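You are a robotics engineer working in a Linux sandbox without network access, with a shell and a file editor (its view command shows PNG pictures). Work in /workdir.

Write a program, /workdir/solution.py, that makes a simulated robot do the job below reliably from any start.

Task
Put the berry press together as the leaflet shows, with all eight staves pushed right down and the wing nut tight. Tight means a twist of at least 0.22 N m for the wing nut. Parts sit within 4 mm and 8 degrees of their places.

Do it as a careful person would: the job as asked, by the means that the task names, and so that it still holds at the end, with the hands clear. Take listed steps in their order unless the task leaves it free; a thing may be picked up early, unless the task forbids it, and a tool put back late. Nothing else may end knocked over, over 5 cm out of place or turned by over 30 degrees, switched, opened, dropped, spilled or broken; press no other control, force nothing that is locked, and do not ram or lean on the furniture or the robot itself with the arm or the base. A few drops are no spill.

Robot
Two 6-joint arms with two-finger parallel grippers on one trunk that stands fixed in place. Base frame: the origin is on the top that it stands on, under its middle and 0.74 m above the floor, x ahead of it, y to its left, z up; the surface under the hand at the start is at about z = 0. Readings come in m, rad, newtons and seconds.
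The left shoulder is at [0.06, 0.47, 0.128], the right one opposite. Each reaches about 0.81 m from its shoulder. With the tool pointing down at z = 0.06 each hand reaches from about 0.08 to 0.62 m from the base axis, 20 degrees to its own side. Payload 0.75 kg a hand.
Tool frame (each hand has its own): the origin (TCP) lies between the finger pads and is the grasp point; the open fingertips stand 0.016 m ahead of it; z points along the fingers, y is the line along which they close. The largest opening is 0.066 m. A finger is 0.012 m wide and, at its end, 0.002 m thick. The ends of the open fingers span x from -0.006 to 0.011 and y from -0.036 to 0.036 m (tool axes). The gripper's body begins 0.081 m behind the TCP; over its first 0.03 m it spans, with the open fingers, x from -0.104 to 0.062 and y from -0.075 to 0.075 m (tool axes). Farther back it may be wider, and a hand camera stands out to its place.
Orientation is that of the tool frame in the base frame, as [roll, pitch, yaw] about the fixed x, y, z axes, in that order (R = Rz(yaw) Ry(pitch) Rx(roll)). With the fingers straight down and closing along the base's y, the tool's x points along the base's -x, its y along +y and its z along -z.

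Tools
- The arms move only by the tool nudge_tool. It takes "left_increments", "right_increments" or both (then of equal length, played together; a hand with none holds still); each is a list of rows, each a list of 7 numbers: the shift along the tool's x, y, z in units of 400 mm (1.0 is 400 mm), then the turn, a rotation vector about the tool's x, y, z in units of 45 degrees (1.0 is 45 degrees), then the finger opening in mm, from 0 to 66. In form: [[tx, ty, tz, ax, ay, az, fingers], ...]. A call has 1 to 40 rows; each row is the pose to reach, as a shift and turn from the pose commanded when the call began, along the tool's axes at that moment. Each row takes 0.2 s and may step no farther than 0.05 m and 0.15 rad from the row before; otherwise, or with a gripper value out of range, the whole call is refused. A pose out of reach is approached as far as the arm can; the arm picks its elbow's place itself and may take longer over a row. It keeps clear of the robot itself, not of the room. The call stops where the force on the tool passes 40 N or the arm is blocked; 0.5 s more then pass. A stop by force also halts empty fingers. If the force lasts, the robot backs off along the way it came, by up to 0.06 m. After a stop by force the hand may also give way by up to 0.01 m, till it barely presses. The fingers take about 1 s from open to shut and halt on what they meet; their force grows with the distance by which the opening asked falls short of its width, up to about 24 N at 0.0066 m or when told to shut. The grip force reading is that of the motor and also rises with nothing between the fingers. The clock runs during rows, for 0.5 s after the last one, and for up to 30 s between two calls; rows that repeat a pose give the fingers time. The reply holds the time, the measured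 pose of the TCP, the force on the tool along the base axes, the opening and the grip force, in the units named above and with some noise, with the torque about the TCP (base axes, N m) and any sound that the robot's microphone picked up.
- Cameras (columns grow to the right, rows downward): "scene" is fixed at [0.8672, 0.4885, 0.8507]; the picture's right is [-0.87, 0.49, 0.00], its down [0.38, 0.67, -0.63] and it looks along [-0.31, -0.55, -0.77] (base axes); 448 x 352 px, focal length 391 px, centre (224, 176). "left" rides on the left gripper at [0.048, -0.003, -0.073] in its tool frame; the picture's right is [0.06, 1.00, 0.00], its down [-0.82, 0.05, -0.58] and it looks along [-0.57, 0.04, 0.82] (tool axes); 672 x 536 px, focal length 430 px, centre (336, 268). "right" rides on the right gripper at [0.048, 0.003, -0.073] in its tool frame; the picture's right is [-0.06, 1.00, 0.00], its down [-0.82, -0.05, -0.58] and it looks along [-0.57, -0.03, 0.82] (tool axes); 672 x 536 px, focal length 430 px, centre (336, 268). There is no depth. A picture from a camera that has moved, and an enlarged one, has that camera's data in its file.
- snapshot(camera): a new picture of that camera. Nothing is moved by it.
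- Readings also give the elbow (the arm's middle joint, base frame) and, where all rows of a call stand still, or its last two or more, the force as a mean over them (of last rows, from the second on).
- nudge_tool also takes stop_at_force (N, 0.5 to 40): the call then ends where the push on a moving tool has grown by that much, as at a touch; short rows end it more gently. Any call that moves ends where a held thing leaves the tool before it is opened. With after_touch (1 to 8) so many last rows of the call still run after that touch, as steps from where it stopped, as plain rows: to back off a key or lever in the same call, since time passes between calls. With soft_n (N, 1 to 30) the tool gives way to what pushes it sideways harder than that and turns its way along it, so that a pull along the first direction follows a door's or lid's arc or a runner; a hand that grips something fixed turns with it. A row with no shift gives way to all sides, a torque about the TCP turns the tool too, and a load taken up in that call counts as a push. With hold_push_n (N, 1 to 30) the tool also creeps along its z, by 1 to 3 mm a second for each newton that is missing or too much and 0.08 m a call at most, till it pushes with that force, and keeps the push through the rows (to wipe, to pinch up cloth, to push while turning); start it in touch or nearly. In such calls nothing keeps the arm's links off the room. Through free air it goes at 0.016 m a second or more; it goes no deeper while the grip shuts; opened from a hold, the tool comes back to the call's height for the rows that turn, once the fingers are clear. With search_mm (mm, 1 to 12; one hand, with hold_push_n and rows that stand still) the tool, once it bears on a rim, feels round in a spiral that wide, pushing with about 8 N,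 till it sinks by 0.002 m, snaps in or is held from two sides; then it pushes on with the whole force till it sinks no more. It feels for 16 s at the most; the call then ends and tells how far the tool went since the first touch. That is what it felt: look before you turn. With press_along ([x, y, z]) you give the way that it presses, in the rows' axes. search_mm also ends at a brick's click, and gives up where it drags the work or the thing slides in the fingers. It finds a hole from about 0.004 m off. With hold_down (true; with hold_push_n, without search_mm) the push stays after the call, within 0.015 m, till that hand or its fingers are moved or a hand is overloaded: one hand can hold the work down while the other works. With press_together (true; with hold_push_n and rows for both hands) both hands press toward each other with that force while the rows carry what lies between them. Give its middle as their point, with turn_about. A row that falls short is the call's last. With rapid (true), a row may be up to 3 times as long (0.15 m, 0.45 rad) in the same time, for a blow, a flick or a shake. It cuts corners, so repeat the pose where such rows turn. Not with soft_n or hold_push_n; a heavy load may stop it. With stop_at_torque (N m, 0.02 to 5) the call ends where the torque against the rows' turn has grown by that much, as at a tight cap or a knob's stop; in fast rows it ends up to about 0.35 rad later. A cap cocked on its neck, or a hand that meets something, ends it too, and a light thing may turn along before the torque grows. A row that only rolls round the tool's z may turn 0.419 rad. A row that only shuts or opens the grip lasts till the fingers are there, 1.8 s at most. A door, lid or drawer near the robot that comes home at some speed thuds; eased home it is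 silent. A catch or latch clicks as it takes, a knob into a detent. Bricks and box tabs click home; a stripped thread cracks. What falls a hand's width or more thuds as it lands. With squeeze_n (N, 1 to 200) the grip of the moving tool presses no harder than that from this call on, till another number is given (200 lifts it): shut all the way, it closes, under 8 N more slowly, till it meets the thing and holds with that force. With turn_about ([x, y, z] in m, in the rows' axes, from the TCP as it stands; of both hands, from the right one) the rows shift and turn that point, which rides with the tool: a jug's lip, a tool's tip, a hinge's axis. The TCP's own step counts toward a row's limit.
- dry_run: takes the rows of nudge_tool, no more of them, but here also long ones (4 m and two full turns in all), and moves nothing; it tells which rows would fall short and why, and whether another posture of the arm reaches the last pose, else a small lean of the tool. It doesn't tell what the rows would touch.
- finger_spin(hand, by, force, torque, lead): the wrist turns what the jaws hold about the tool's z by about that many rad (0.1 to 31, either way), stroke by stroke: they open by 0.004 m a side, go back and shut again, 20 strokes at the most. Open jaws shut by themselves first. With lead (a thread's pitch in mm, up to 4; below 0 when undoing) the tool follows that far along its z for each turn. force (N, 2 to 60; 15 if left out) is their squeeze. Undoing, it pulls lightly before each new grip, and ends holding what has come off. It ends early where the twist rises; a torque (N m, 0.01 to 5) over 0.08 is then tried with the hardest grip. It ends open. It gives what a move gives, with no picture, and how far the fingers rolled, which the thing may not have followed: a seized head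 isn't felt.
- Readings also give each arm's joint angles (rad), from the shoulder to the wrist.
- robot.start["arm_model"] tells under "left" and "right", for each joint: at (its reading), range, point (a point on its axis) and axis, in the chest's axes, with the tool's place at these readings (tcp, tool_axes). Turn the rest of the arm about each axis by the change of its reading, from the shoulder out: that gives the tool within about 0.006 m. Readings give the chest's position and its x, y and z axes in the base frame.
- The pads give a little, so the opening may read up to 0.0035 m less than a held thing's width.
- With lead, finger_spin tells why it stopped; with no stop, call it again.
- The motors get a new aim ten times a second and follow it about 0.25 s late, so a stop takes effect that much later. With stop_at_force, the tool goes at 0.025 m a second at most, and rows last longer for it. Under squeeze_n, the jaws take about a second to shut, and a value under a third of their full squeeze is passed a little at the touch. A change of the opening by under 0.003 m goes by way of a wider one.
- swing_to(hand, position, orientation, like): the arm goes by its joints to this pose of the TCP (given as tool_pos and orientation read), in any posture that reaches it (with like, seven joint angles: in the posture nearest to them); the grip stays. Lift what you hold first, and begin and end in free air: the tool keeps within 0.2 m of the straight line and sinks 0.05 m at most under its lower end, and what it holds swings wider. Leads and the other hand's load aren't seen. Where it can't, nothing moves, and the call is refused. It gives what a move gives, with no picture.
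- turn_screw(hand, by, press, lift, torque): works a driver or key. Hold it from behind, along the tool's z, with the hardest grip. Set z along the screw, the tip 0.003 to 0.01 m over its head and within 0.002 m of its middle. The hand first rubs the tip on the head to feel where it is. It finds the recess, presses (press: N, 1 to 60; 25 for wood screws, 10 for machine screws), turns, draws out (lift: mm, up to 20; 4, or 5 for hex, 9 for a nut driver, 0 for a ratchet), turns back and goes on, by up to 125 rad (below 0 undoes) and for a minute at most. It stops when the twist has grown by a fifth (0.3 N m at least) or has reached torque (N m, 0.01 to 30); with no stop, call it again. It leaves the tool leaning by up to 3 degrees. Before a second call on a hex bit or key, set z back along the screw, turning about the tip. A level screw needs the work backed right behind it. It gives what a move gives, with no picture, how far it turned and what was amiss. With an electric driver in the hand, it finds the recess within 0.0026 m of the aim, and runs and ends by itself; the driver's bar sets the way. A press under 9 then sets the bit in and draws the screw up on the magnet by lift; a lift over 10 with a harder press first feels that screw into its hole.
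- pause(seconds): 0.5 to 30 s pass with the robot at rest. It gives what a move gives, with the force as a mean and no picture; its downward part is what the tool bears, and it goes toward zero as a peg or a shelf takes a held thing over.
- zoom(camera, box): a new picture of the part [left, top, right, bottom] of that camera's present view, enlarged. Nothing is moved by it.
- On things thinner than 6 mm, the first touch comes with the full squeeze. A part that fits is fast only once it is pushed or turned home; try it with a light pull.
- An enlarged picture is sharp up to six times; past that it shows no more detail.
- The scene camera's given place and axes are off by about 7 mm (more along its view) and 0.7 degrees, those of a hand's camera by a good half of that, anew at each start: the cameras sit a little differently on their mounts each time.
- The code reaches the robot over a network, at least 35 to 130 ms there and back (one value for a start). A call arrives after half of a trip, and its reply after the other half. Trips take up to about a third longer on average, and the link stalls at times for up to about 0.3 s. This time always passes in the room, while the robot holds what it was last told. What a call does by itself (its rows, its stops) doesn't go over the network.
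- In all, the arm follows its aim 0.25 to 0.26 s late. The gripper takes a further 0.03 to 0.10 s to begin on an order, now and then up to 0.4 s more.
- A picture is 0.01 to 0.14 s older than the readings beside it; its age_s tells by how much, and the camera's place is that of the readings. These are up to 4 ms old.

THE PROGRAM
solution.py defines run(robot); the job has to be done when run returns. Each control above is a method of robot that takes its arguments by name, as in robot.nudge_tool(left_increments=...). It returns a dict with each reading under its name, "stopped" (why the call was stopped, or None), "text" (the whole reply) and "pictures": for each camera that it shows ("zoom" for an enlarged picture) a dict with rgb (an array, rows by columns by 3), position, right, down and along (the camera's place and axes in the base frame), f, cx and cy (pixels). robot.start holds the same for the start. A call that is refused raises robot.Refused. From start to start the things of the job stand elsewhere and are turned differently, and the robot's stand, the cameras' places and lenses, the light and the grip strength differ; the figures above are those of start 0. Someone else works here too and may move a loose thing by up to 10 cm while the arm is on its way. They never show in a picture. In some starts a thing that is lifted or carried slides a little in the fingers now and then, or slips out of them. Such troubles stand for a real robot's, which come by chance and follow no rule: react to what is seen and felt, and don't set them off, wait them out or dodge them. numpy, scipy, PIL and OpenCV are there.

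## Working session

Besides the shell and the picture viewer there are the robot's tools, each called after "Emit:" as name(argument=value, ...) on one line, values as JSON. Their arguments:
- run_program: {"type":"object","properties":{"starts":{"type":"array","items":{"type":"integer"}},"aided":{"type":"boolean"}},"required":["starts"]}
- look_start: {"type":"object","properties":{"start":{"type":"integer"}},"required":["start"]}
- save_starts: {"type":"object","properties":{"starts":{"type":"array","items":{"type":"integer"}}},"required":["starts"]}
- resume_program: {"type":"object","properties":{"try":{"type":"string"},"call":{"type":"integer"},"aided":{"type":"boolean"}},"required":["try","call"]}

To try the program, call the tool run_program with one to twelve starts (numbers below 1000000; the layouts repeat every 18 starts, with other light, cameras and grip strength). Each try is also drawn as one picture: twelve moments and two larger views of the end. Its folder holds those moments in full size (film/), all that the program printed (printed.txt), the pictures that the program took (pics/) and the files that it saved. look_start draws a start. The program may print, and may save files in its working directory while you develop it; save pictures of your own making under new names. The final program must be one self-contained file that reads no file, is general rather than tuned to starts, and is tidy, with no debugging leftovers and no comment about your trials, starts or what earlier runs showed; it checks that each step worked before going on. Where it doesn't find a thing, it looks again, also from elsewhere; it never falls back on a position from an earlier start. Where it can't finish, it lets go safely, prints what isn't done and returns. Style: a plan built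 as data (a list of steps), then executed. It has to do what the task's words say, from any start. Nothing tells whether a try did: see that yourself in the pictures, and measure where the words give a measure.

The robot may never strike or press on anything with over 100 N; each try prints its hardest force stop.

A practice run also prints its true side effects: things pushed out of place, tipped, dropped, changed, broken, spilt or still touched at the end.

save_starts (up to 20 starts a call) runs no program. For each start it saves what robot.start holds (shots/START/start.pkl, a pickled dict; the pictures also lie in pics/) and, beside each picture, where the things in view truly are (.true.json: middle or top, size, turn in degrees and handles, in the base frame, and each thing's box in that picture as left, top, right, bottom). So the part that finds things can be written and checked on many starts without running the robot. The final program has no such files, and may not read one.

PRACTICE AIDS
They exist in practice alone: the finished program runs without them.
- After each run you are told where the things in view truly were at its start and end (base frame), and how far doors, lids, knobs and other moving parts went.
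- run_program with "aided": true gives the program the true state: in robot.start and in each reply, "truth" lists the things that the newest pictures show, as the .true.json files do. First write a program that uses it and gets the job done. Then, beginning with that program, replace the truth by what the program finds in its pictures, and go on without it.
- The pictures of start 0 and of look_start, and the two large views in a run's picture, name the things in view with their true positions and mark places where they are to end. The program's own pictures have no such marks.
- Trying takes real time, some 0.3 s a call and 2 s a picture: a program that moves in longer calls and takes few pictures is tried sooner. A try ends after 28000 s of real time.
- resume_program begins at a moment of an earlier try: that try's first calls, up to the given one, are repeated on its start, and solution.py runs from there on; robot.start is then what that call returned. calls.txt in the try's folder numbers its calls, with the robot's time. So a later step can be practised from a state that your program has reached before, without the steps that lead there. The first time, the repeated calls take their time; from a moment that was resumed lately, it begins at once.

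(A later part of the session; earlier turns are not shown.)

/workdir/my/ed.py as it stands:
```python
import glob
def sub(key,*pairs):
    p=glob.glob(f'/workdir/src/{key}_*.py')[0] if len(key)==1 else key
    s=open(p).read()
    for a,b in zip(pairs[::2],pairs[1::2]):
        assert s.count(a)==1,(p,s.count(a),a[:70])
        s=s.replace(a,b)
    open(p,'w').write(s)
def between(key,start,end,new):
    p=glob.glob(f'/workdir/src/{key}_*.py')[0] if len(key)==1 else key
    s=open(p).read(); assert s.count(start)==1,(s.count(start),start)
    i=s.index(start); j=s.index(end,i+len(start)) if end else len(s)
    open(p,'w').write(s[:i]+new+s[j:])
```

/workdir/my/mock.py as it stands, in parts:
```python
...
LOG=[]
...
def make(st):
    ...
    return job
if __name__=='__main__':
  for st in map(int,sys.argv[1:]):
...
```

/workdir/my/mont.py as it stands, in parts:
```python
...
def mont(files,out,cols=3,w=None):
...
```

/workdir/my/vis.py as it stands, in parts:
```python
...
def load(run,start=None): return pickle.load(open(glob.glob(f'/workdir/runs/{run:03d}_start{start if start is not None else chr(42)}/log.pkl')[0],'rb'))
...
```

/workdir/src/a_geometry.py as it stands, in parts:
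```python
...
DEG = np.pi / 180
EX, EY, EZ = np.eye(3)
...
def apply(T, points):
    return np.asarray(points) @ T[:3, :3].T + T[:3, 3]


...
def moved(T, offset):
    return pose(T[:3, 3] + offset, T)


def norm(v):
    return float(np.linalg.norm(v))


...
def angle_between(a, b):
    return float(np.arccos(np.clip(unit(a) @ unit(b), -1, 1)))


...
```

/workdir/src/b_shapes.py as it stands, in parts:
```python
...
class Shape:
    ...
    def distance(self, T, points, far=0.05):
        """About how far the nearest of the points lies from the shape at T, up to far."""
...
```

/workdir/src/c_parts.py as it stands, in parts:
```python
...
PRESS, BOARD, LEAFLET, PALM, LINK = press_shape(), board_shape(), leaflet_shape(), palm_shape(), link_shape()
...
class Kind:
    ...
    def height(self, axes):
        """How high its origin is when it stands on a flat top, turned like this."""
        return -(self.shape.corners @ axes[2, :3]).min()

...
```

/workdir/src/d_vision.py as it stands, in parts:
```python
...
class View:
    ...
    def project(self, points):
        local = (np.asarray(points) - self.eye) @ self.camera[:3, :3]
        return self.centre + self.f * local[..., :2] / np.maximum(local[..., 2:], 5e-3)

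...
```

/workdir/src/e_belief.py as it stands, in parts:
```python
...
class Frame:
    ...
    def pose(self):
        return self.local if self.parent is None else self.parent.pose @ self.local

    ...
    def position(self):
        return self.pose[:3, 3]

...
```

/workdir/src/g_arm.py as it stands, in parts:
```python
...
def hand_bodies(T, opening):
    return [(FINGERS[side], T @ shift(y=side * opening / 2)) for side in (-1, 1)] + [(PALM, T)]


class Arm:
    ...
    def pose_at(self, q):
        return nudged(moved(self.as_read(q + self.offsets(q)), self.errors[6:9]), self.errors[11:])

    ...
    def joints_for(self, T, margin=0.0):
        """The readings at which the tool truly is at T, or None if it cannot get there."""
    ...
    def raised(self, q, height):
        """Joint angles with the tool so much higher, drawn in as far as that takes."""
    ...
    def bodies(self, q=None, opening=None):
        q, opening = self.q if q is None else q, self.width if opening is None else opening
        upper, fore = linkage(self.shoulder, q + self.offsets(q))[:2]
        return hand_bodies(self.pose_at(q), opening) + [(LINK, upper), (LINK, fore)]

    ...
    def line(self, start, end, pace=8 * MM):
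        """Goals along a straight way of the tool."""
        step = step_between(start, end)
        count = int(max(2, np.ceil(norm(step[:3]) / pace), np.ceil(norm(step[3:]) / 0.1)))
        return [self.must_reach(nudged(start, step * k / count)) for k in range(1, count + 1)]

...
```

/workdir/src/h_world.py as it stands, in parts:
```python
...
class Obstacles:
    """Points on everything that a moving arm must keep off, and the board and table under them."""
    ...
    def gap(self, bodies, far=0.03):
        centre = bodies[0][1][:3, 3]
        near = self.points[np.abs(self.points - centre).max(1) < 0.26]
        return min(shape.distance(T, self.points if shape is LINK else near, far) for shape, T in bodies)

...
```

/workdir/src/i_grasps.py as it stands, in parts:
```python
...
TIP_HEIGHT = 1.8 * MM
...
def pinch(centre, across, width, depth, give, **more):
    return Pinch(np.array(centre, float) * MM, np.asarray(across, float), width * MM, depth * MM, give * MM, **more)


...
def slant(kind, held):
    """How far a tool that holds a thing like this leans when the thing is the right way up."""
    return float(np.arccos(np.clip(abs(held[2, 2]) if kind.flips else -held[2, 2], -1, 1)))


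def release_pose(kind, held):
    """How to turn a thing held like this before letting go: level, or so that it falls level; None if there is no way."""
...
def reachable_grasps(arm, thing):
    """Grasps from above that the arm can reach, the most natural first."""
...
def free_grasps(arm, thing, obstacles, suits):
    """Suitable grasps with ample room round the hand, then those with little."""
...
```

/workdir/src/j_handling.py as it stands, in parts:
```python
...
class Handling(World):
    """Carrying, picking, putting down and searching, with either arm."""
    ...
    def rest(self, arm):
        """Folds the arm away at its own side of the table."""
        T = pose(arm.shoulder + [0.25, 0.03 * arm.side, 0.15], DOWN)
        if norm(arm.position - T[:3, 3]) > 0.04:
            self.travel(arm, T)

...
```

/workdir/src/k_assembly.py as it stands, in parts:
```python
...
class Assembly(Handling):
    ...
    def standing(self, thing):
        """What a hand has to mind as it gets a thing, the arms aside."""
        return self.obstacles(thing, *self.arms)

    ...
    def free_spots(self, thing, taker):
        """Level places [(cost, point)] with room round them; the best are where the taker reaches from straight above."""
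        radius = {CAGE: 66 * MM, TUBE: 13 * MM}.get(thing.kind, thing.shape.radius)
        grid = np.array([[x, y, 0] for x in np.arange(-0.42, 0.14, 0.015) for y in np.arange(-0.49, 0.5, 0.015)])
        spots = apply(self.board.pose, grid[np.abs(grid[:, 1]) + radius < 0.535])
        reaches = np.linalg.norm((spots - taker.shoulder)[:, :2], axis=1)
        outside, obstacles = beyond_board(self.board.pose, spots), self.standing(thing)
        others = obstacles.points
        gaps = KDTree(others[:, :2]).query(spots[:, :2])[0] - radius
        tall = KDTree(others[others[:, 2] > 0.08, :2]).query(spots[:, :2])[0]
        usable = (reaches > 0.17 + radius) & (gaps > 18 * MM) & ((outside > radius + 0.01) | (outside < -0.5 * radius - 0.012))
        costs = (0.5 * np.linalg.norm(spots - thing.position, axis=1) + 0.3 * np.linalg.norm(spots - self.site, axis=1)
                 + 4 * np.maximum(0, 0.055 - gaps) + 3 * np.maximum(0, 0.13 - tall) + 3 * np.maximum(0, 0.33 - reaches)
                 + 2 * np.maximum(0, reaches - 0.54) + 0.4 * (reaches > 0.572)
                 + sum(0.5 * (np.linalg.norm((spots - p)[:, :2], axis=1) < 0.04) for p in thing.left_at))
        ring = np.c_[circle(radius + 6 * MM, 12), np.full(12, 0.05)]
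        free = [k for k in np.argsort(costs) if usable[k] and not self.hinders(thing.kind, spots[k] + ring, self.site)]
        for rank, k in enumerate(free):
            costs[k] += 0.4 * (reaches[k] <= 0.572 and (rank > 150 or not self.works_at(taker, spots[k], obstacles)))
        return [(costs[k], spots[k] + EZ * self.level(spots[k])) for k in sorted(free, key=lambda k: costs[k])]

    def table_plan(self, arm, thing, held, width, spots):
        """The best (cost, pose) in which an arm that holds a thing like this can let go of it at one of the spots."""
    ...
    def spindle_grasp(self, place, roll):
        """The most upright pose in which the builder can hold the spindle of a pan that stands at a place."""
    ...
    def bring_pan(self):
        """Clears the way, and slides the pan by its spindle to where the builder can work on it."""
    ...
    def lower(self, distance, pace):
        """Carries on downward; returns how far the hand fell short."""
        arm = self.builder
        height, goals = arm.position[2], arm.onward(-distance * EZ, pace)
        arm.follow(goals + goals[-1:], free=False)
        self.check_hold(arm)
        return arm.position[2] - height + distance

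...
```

View /workdir/my/a.png

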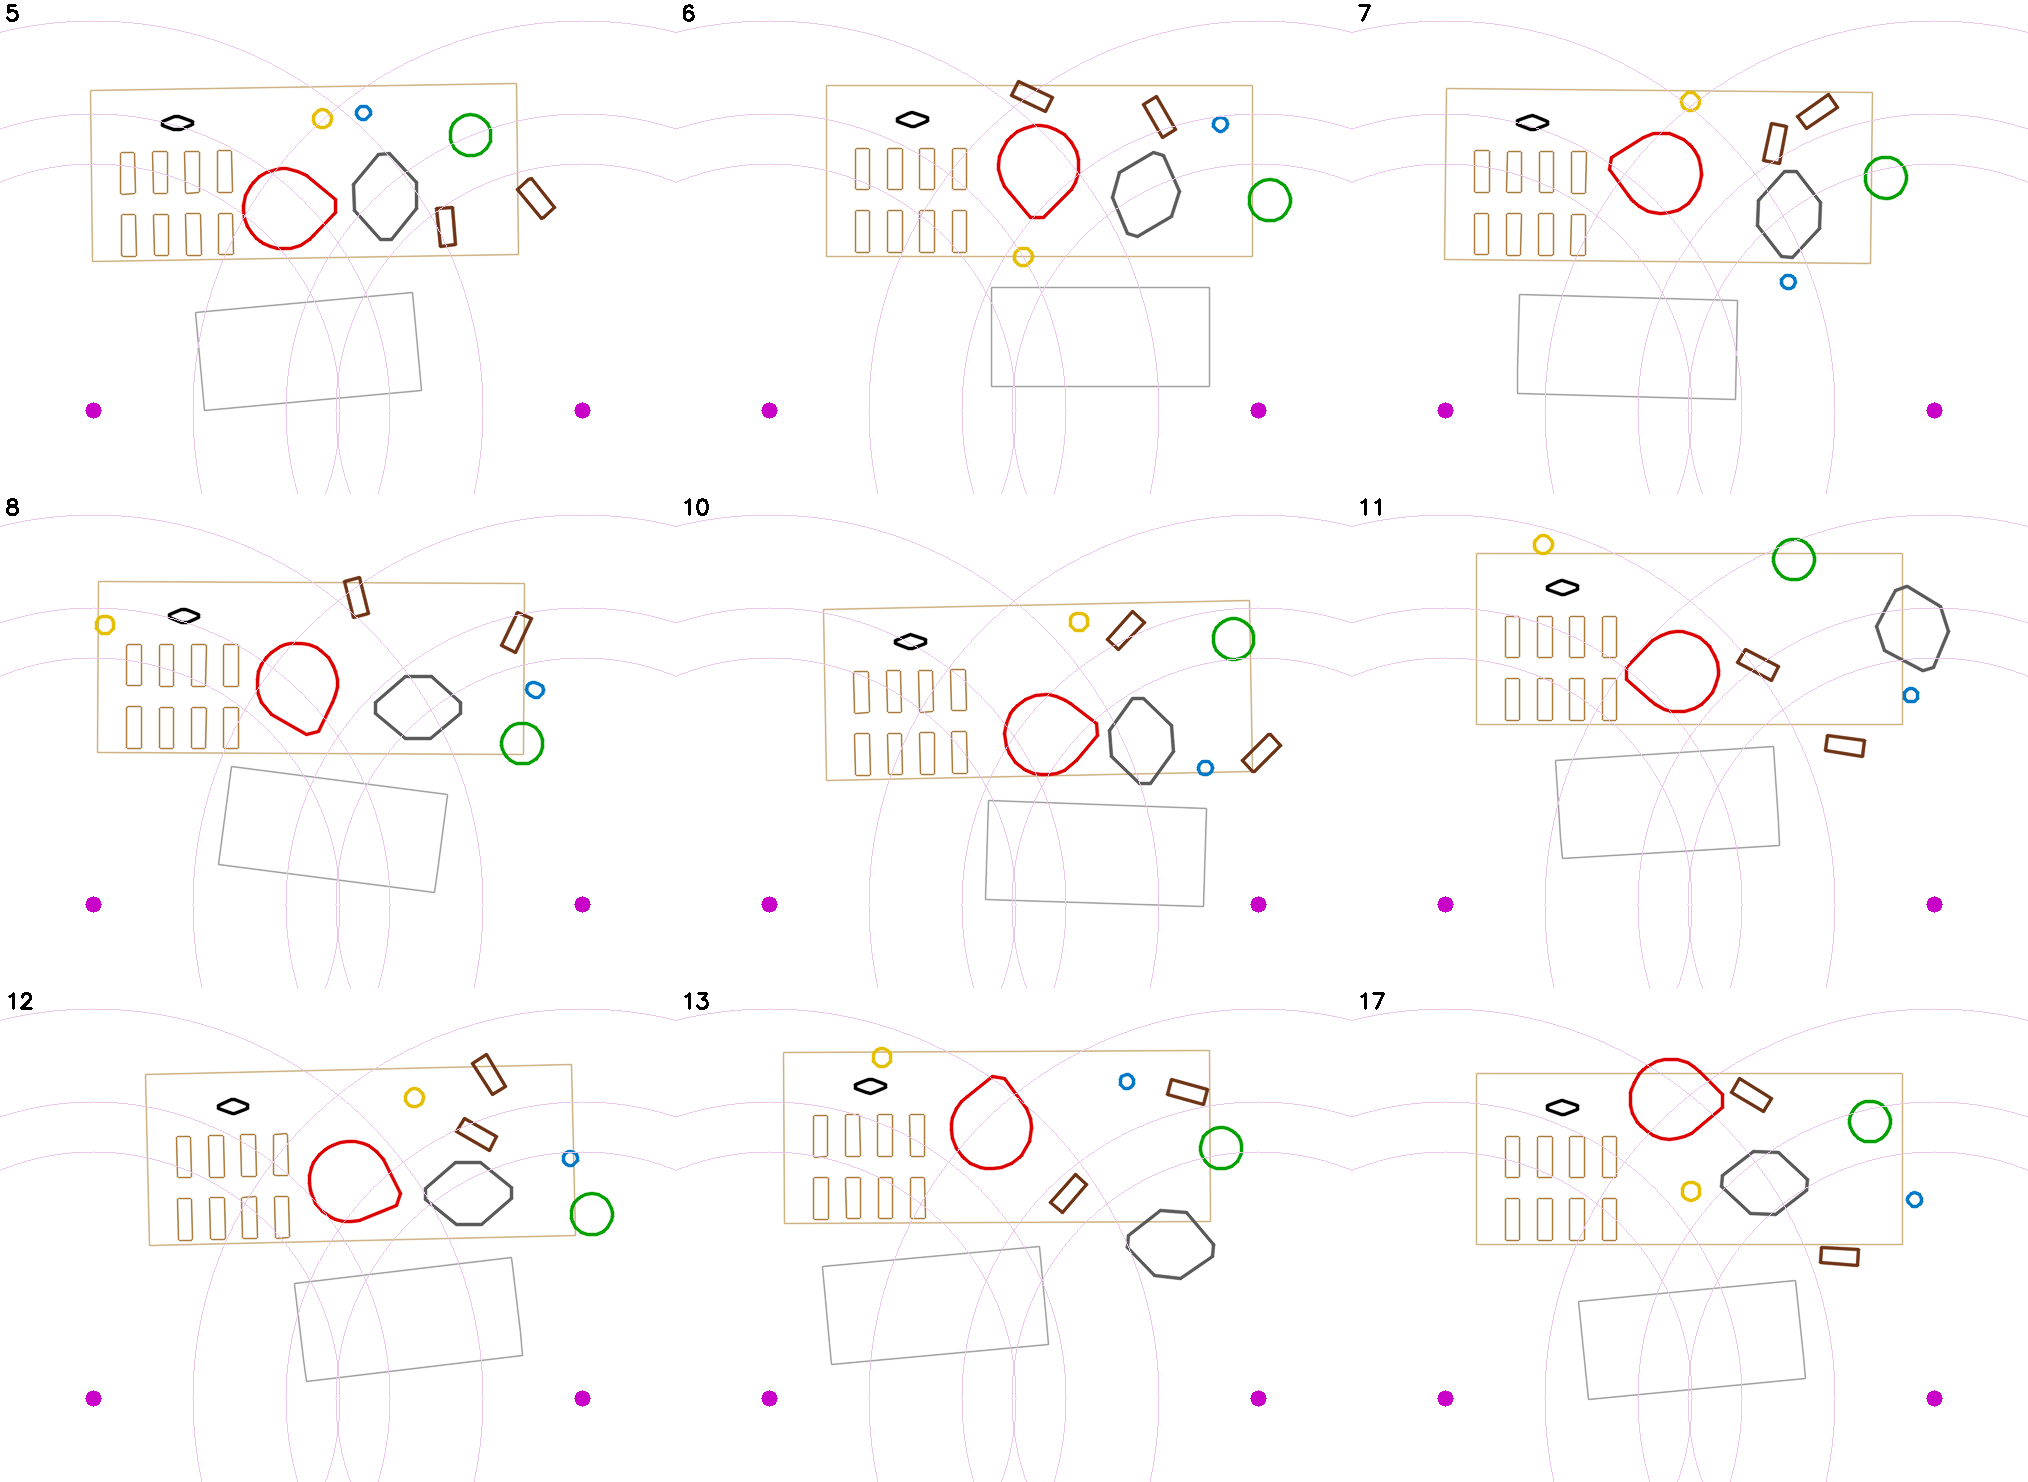

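```bash
cd /workdir/my; cat > t2.py <<'E'
from mock import *
ims=[]
for st in (6,10,12,9):
    job=make(st); v=job.overview; v.camera=job.scene.pose
    S=2; im=cv2.resize(np.ascontiguousarray(v.rgb[...,::-1]),None,fx=S,fy=S,interpolation=cv2.INTER_CUBIC)
    for y in (-.5,-.55,-.6,-.65,-.7):
        p=v.project(apply(job.board.pose,[[-.5,y,0],[.2,y,0]]))*S; cv2.line(im,*map(tuple,p.astype(int).tolist()),(0,255,0),1)
    for x in (.2,.25,-.4,-.5):
        p=v.project(apply(job.board.pose,[[x,-.7,0],[x,.5,0]]))*S; cv2.line(im,*map(tuple,p.astype(int).tolist()),(255,255,0),1)
    ims.append(im); print(job.board.position)
mont(ims,'/workdir/my/a.png',2)
E
OMP_NUM_THREADS=1 python3 t2.py
```

```text
[ 0.5207 -0.0485  0.    ]
[ 0.4716 -0.0463  0.    ]
[ 0.5284 -0.0432  0.    ]
[0.5092 0.0334 0.    ]
```

View /workdir/my/a.png

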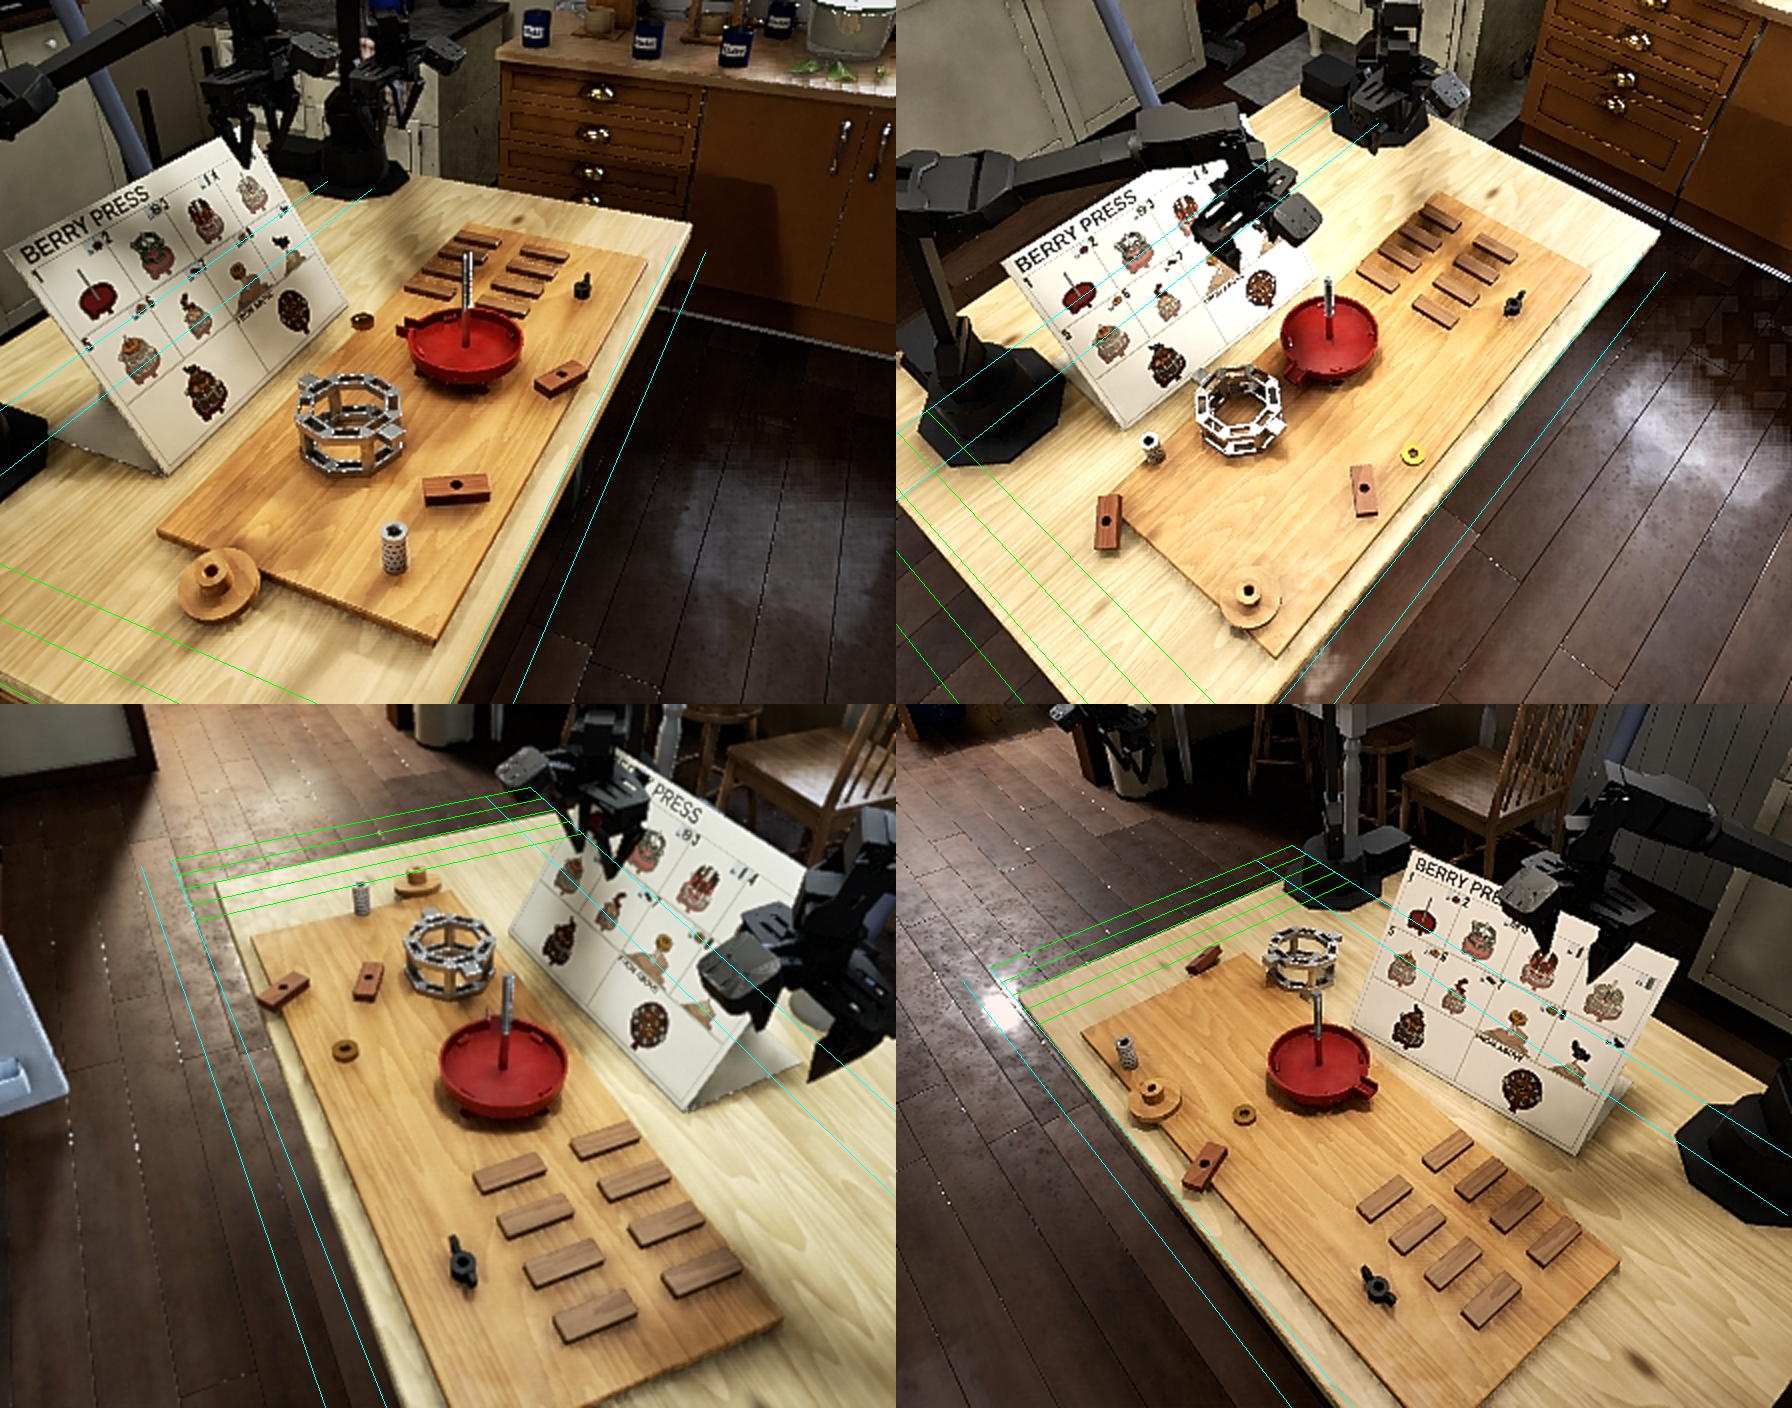

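```bash
cd /workdir/my; python3 -c "
import json;d=json.load(open('/workdir/shots/6/pics/'+[f for f in __import__('os').listdir('/workdir/shots/6/pics') if 'scene.true' in f][0]));L=d if isinstance(d,list) else d.get('things',d);print([t for t in L if 'leaf' in str(t).lower()], [t['name'] for t in L])" 2>&1 | cut -c1-900; cat > t3.py <<'E'
from mock import *
for st in range(18):
    job=make(st); a=job.builder
    top=apply(job.leaflet,LEAFLET.corners); top=top[top[:,2]>.25]; top=top[np.argsort(top[:,1])[[0,-1]]]
    ob=Obstacles([(LEAFLET,job.leaflet)],job.board.pose)
    T=job.spindle_grasp(job.pan.position,0); q=a.joints_for(T)
    print(st,'corners',top[:,:2].round(3).ravel(),'pan',job.pan.position[:2].round(2),'r %.2f rl %.2f'%(norm((job.pan.position-a.shoulder)[:2]),norm((job.pan.position-job.helper.shoulder)[:2])),'gap',[round(1e3*ob.gap([b],.1)) for b in a.bodies(q)[3:]],'pitch %.0f'%(angle_between(T[:3,2],-EZ)/DEG))
E
OMP_NUM_THREADS=1 python3 t3.py; grep -n "def distance" -A14 ../src/b_shapes.py
```

```text
[] ['press pan', 'stave cage', 'oak stave', 'oak stave', 'oak stave', 'oak stave', 'oak stave', 'oak stave', 'oak stave', 'oak stave', 'drain tube', 'pressing plate', 'pressing block', 'pressing block', 'thrust collar', 'wing nut']
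0 corners [ 0.111 -0.215  0.155  0.202] pan [ 0.54 -0.02] r 0.66 rl 0.68 gap [78, 84] pitch 26
1 corners [ 0.175 -0.14   0.157  0.278] pan [0.48 0.  ] r 0.63 rl 0.63 gap [88, 81] pitch 20
2 corners [ 0.146 -0.129  0.107  0.288] pan [0.48 0.06] r 0.68 rl 0.59 gap [88, 84] pitch 30
3 corners [ 0.109 -0.288  0.153  0.129] pan [ 0.48 -0.05] r 0.59 rl 0.67 gap [43, 78] pitch 20
4 corners [ 0.145 -0.274  0.112  0.143] pan [ 0.48 -0.05] r 0.60 rl 0.67 gap [36, 61] pitch 20
5 corners [ 0.14  -0.157  0.104  0.261] pan [0.45 0.1 ] r 0.69 rl 0.53 gap [54, 50] pitch 36
6 corners [ 0.149 -0.376  0.15   0.043] pan [ 0.53 -0.05] r 0.63 rl 0.70 gap [-33, 37] pitch 20
7 corners [ 0.125 -0.088  0.135  0.331] pan [0.52 0.05] r 0.70 rl 0.62 gap [100, 100] pitch 36
8 corners [ 0.127 -0.192  0.178  0.224] pan [0.49 0.08] r 0.69 rl 0.58 gap [54, 57] pitch 36
9 corners [ 0.165 -0.138  0.099  0.276] pan [ 0.44 -0.04] r 0.57 rl 0.64 gap [100, 100] pitch 20
10 corners [ 0.1   -0.365  0.112  0.054] pan [ 0.39 -0.06] r 0.52 rl 0.62 gap [-7, 85] pitch 20
11 corners [ 0.216 -0.17   0.192  0.249] pan [0.51 0.02] r 0.67 rl 0.63 gap [41, 35] pitch 28
12 corners [ 0.185 -0.351  0.136  0.066] pan [ 0.48 -0.02] r 0.61 rl 0.65 gap [-41, 11] pitch 20
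13 corners [ 0.206 -0.063  0.168  0.355] pan [0.58 0.04] r 0.73 rl 0.67 gap [100, 100] pitch 46
14 corners [ 0.147 -0.278  0.149  0.141] pan [0.56 0.05] r 0.72 rl 0.65 gap [3, 24] pitch 44
15 corners [ 0.185 -0.237  0.145  0.18 ] pan [ 0.56 -0.05] r 0.66 rl 0.72 gap [42, 45] pitch 26
16 corners [ 0.145 -0.298  0.109  0.119] pan [ 0.61 -0.04] r 0.70 rl 0.75 gap [17, 43] pitch 36
17 corners [ 0.14  -0.218  0.102  0.2  ] pan [0.64 0.04] r 0.77 rl 0.72 gap [63, 66] pitch 60
84:    def distance(self, T, points, far=0.05):
85-        """About how far the nearest of the points lies from the shape at T, up to far."""
86-        local = (points - T[:3, 3]) @ T[:3, :3]
87-        local = local[((local > self.low - far) & (local < self.high + far)).all(1)]
88-        if not len(local):
89-            return far
90-        heights = local @ self.planes[:, :3].T + self.planes[:, 3]
91-        return min(far, np.maximum.reduceat(heights, self.firsts, 1).min())
92-
93-
94-def skin_of(corners, spacing=6 * MM):
95-    """Points on the edges and across the faces of the corners' convex hull."""
96-    pairs = {tuple(sorted(pair)) for face in ConvexHull(corners).simplices for pair in itertools.combinations(face, 2)}
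97-    return np.vstack([np.linspace(corners[a], corners[b], 2 + int(norm(corners[a] - corners[b]) / spacing))
98-                      for a, b in pairs])
```

```bash
cd /workdir/my; cat > e2.py <<'E'
from ed import *
sub('k','''for y in np.arange(-0.49, 0.5, 0.015)])
        spots = apply(self.board.pose, grid[np.abs(grid[:, 1]) + radius < 0.535])''','''for y in np.arange(-0.54, 0.55, 0.015)])
        spots = apply(self.board.pose, grid[np.abs(grid[:, 1]) + radius < 0.575])''')
sub('/workdir/my/mock.py','if __name__==','''def why(w,arm,goal):
    def gaps(q):
        B=arm.bodies(q,max(arm.width,arm.opening)); N=['f','f','palm','upper','fore']
        if arm.held: B.append((arm.held.shape,B[2][1]@arm.held.local)); N.append('held')
        O=[(t.kind.name.split()[-1],[t.body]) for t in w.things if t is not arm.held]+[('leaflet',[(LEAFLET,w.leaflet)])]+[('arm',a.bodies()) for a in w.arms if a is not arm]
        g=min((Obstacles(b,w.board.pose).gap([x]),n,m) for m,b in O for n,x in zip(N,B)); return '%.0f %s/%s at %s'%(g[0]*1e3,*g[1:],arm.pose_at(q)[:3,3].round(2)),g[0]
    print('  start',gaps(arm.q)[0],'goal',gaps(goal)[0],arm.q.round(1),goal.round(1))
    for h in (.1,.27):
        C=[arm.q,arm.raised(arm.q,h),arm.raised(goal,h),goal]
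        print('  ',h,[min((gaps(q) for q in np.linspace(a,b,6)),key=lambda g:g[1])[0] for a,b in itertools.pairwise(C)])
_route=Handling.route
def rt(w,arm,goal):
    try: return _route(w,arm,goal)
    except Trouble: why(w,arm,goal); raise
Handling.route=rt
if __name__==''')
E
python3 e2.py; (OMP_NUM_THREADS=1 python3 mock.py 5 15 > m1.txt 2>&1 &) ; OMP_NUM_THREADS=1 timeout 570 python3 mock.py 8 17 > m2.txt 2>&1; sleep 20; cat m1.txt m2.txt
```

```text
5 55s 254 calls 2428 rows R:cage(t0 s0) ->0.62,-0.43 R:block(t0 s0) ->0.28,-0.27 SITE [ 0.43 -0.22] R:cage(t0 s0) R:tube(t38 s38) ->0.38,-0.03 R:tube(t0 s0) R:plate(t0 s0) R:block(t0 s0) R:block(t16 s0) L:collar(t38 s38) ->0.38,-0.03 R:collar(t0 s0) L:nut(t8 s8) ->0.38,-0.03 R:nut(t0 s0) OK
  start 17 f/pan at [ 0.45 -0.22  0.22] goal 18 palm/cage at [ 0.59 -0.05  0.07] [0.6 0.4 1.1 0.  1.7 1.8] [ 0.8  0.8  1.1 -0.8  0.6  1.1]
   0.1 ['17 f/pan at [ 0.45 -0.22  0.22]', '30 f/arm at [ 0.44 -0.23  0.32]', '18 palm/cage at [ 0.59 -0.05  0.07]']
   0.27 ['17 f/pan at [ 0.45 -0.22  0.22]', '30 f/arm at [ 0.28 -0.33  0.43]', '18 palm/cage at [ 0.59 -0.05  0.07]']
8 43s 189 calls 1830 rows R:cage(t0 s0) ->0.56,-0.44 SITE [ 0.45 -0.22] R:cage(t0 s0) R:tube(t7 s0) R:plate(t1 s0) R:block(t0 s0) R:block(t52 s52) FAIL fit the upper block: the right arm finds no free way ['fit_part', 'fetch', 'relay', 'pk', 'pick', 'travel', 'rt', 'route']
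17 11s 12 calls 102 rows R:cage(t0 s0) ->0.55,-0.49 FAIL bring the pan within reach: neither hand can get at the pressing block ['bring_pan', 'relay']
```

```bash
cd /workdir/my; cat > t4.py <<'E'
from mock import *
import collections
def diag(job,t):
    print(t.kind.name,t.position.round(3),'tilt',angle_between(t.pose[:3,2],EZ)//DEG)
    spots=job.free_spots(t,job.builder); print(' spots',len(spots),[(round(c,2),p[:2].round(2).tolist()) for c,p in spots[:3]])
    for a in job.arms:
        R=reachable_grasps(a,t); ok=[g for g in R if release_pose(t.kind,g.held) is not None]
        F=list(free_grasps(a,t,job.standing(t),lambda g:release_pose(t.kind,g.held) is not None))
        print(' ',a.name,'r %.3f'%norm((t.position-a.shoulder)[:2]),len(R),len(ok),len(F),sorted({(round(angle_between((t.pose@g.tool)[:3,2],-EZ)/DEG),round(slant(t.kind,g.held)/DEG)) for g in F})[:6], [job.table_plan(a,t,g.held,g.pinch.width,spots) is not None for g in F[:3]])
        if not F:
            for g in ok[:60:12]:
                T=t.pose@g.tool; ob=job.standing(t); lift=max(0,TIP_HEIGHT-ob.height(hand_bodies(T,g.opening)+hand_bodies(T,g.pinch.width))); T=moved(T,lift*EZ); q=a.joints_for(T)
                print('     t%.0f lift %.1f'%(angle_between(T[:3,2],-EZ)/DEG,lift*1e3),q is not None and [round(1e3*ob.gap([b])) for b in a.bodies(q,g.opening)], q is not None and round(1e3*min(s.distance(at,apply(t.pose,t.shape.skin)) for s,at in a.bodies(q,g.opening)[:3]),1))
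_r=Assembly.relay
def r(job,t,taker):
    try: return _r(job,t,taker)
    except Trouble as e: print(e); diag(job,t); raise
Assembly.relay=r
for st in map(int,sys.argv[1:]):
    job=make(st); print('==',st)
    for a in job.arms: job.rest(a)
    try: job.bring_pan(); print('ok',LOG)
    except Trouble: pass
    LOG.clear()
E
OMP_NUM_THREADS=1 python3 t4.py 7 11 17
```

```text
== 7
neither hand can get at the thrust collar
thrust collar [ 0.655 -0.001  0.019] tilt 0.0
 spots 836 [(np.float64(0.2), [0.38, -0.09]), (np.float64(0.2), [0.38, -0.07]), (np.float64(0.2), [0.38, -0.06])]
  left r 0.759 8 8 0 [] []
     t56 lift 4.4 [-10, 16, -13, -7, 15] 8.9
  right r 0.758 9 9 0 [] []
     t56 lift 4.4 [30, 5, -7, 30, 30] 8.9
== 11
neither hand can get at the thrust collar
thrust collar [0.753 0.282 0.005] tilt 0.0
 spots 896 [(np.float64(0.47), [0.38, -0.4]), (np.float64(0.49), [0.38, -0.42]), (np.float64(0.49), [0.38, -0.39])]
  left r 0.718 31 31 0 [] []
     t38 lift 6.0 [7, 30, 12, 30, 30] 8.6
     t52 lift 11.2 [-6, 30, 20, 30, 30] 8.5
     t56 lift 14.4 [2, 30, -1, 30, 30] 8.6
  right r 1.023 0 0 0 [] []
== 17
neither hand can get at the pressing block
pressing block [ 0.334 -0.288  0.008] tilt 0.0
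 spots 520 [(np.float64(0.19), [0.4, -0.36]), (np.float64(0.22), [0.39, -0.52]), (np.float64(0.24), [0.48, -0.36])]
  left r 0.806 0 0 0 [] []
  right r 0.329 950 950 0 [] []
     t0 lift 7.2 [30, 30, 30, 30, 30] 8.6
     t0 lift 8.6 [30, 30, 30, 30, 30] 7.6
     t7 lift 8.8 [30, 30, 30, 30, 30] 7.7
     t7 lift 8.4 [30, 30, 30, 30, 30] 7.6
     t0 lift 7.5 [30, 30, 30, 30, 30] 7.6
```

```bash
cd /workdir; awk '/==== step 13/{p=1} /line_up/{if(p)exit} p' runs/015*/log.txt | grep -v 'took\|n0 \|pan\|cage' | sed 's/ dq \[[^]]*\]//; s/ sd \[[^]]*\]//; s/  */ /g; s/^\[[0-9]* [0-9]*\]//' | cut -c1-90 | head -60
```

```text
 ==== step 13 fit the lower block
 search 
 relay pressing block right
 pick right pressing block 
 r 36 rows at [ 554. -476. 86.] err [-0.6 -0.2 -2.6] 0.2° w34.2
 see#44 r>block 0.87 n93 [0.3 0. 0.1] [-0. -0.4 -0.4]
 r 9 rows at [ 555. -476. 34.] err [0.8 0.1 0.3] 0.3° w34.2
 shut_on right pressing block 
 r 5 rows at [ 553. -477. 78.] err [-1.1 -0.9 -1.1] 0.4° w14.8
 put_down right 
 r 26 rows at [ 445. -436. 69.] err [ 0.7 0.1 -1.2] 0.4° w14.8
 see#45 r>block 0.84 n98 [-0.6 -0.4 -0.5] [-0. 0.1 0.3]
 see#46 r>block 0.84 n98 [-0.6 -0.4 -0.5] [-0. 0.1 0.3]
 r 6 rows at [ 445. -435. 42.] err [0. 0.1 0.6] 0.3° w14.8
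 let_go right 
 r 6 rows at [ 445. -435. 96.] err [-0.3 0.6 0. ] 0.4° w29.9
 see#47 r>block 0.25 n157 [-14.5 4. -0. ] [ 0. -0.3 1.5]
 PRINT fit the lower block: the pressing block is not where it was
 search 
 r 21 rows at [ 307. -499. 280.] err [-2.6 0.8 2.4] 0.6° w29.9
 inspect right 
 r 13 rows at [ 451. -418. 242.] err [ 0.1 -0.5 2.1] 0.1° w29.9
 see#50 r>block 0.88 n141 [ 0. -0.2 1.9] [ 0.1 0. -0. ]
 relay pressing block right
 pick right pressing block 
 r 19 rows at [ 422. -399. 99.] err [-0.4 -1.3 -4.2] 0.3° w34.1
 see#52 r>block 0.77 n95 [-0.4 0.8 -1.1] [-0.1 -0.1 0. ]
 r 9 rows at [ 421. -395. 46.] err [-1.2 1.3 -1.4] 0.2° w34.1
 r 5 rows at [ 421. -396. 47.] err [-1.4 1.3 -0.5] 0.4° w34.1
 shut_on right pressing block 
 r 5 rows at [ 421. -395. 91.] err [-1.4 1.8 -2.2] 0.4° w15.0
 put_down right 
 r 15 rows at [ 451. -399. 73.] err [0.7 1.8 2. ] 0.5° w15.0
 see#55 r>block 0.80 n95 [-0.9 0.3 -1.3] [ 1.6 -0.3 -0.5]
 see#56 r>block 0.80 n95 [-0.9 0.3 -1.4] [ 1.7 -0.3 -0.7]
 r 6 rows at [ 452. -400. 44.] err [0.7 0.4 0.8] 0.3° w15.0
 let_go right 
 r 6 rows at [ 450. -399. 95.] err [-0.9 0.9 -3.1] 0.4° w29.9
 see#59 r>block 0.33 n161 [-12.6 -0.4 0.5] [ 0.2 0.5 -1.5]
 PRINT fit the lower block: the pressing block is not where it was
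 search 
 see#60 s>block 0.72 n147 [-6.2 -9.9 -9.3] [-0.8 -1.3 0. ]
 relay pressing block right
 pick right pressing block 
 r 14 rows at [ 433. -395. 102.] err [ 0.1 -0.1 -1.3] 0.5° w33.8
 see#63 r>block 0.78 n89 [-1.4 -1.6 -0.4] [ 0.1 -0.1 -0.2]
 r 9 rows at [ 431. -396. 49.] err [-0.1 0.4 0.7] 0.2° w33.8
 shut_on right pressing block 
 r 5 rows at [ 430. -398. 91.] err [-1.4 -0.9 -2.1] 0.4° w14.7
 put_down right 
 r 30 rows at [ 417. -423. 72.] err [ 0.9 -0.9 -0.2] 0.7° w14.7
 see#64 r>block 0.81 n98 [-0.7 -0.6 -0.6] [ 0.5 0. -0.1]
 see#65 r>block 0.81 n98 [-0.7 -0.6 -0.7] [ 0.5 0.1 -0.1]
 r 6 rows at [ 417. -421. 45.] err [0.4 0.3 0.9] 0.4° w14.7
 let_go right 
 r 6 rows at [ 455. -422. 83.] err [-0.4 -0.9 0.7] 0.2° w29.7
 see#66 r>block 0.84 n163 [12.2 0.2 -0.2] [-0.6 -0.3 3.3]
 pick right pressing block 
 r 14 rows at [ 414. -405. 88.] err [-0.4 -0.2 -0.4] 0.5° w47.8
 see#67 r>block 0.82 n151 [ 0.8 0.3 -0.2] [-0.4 -0.2 0.3]
```

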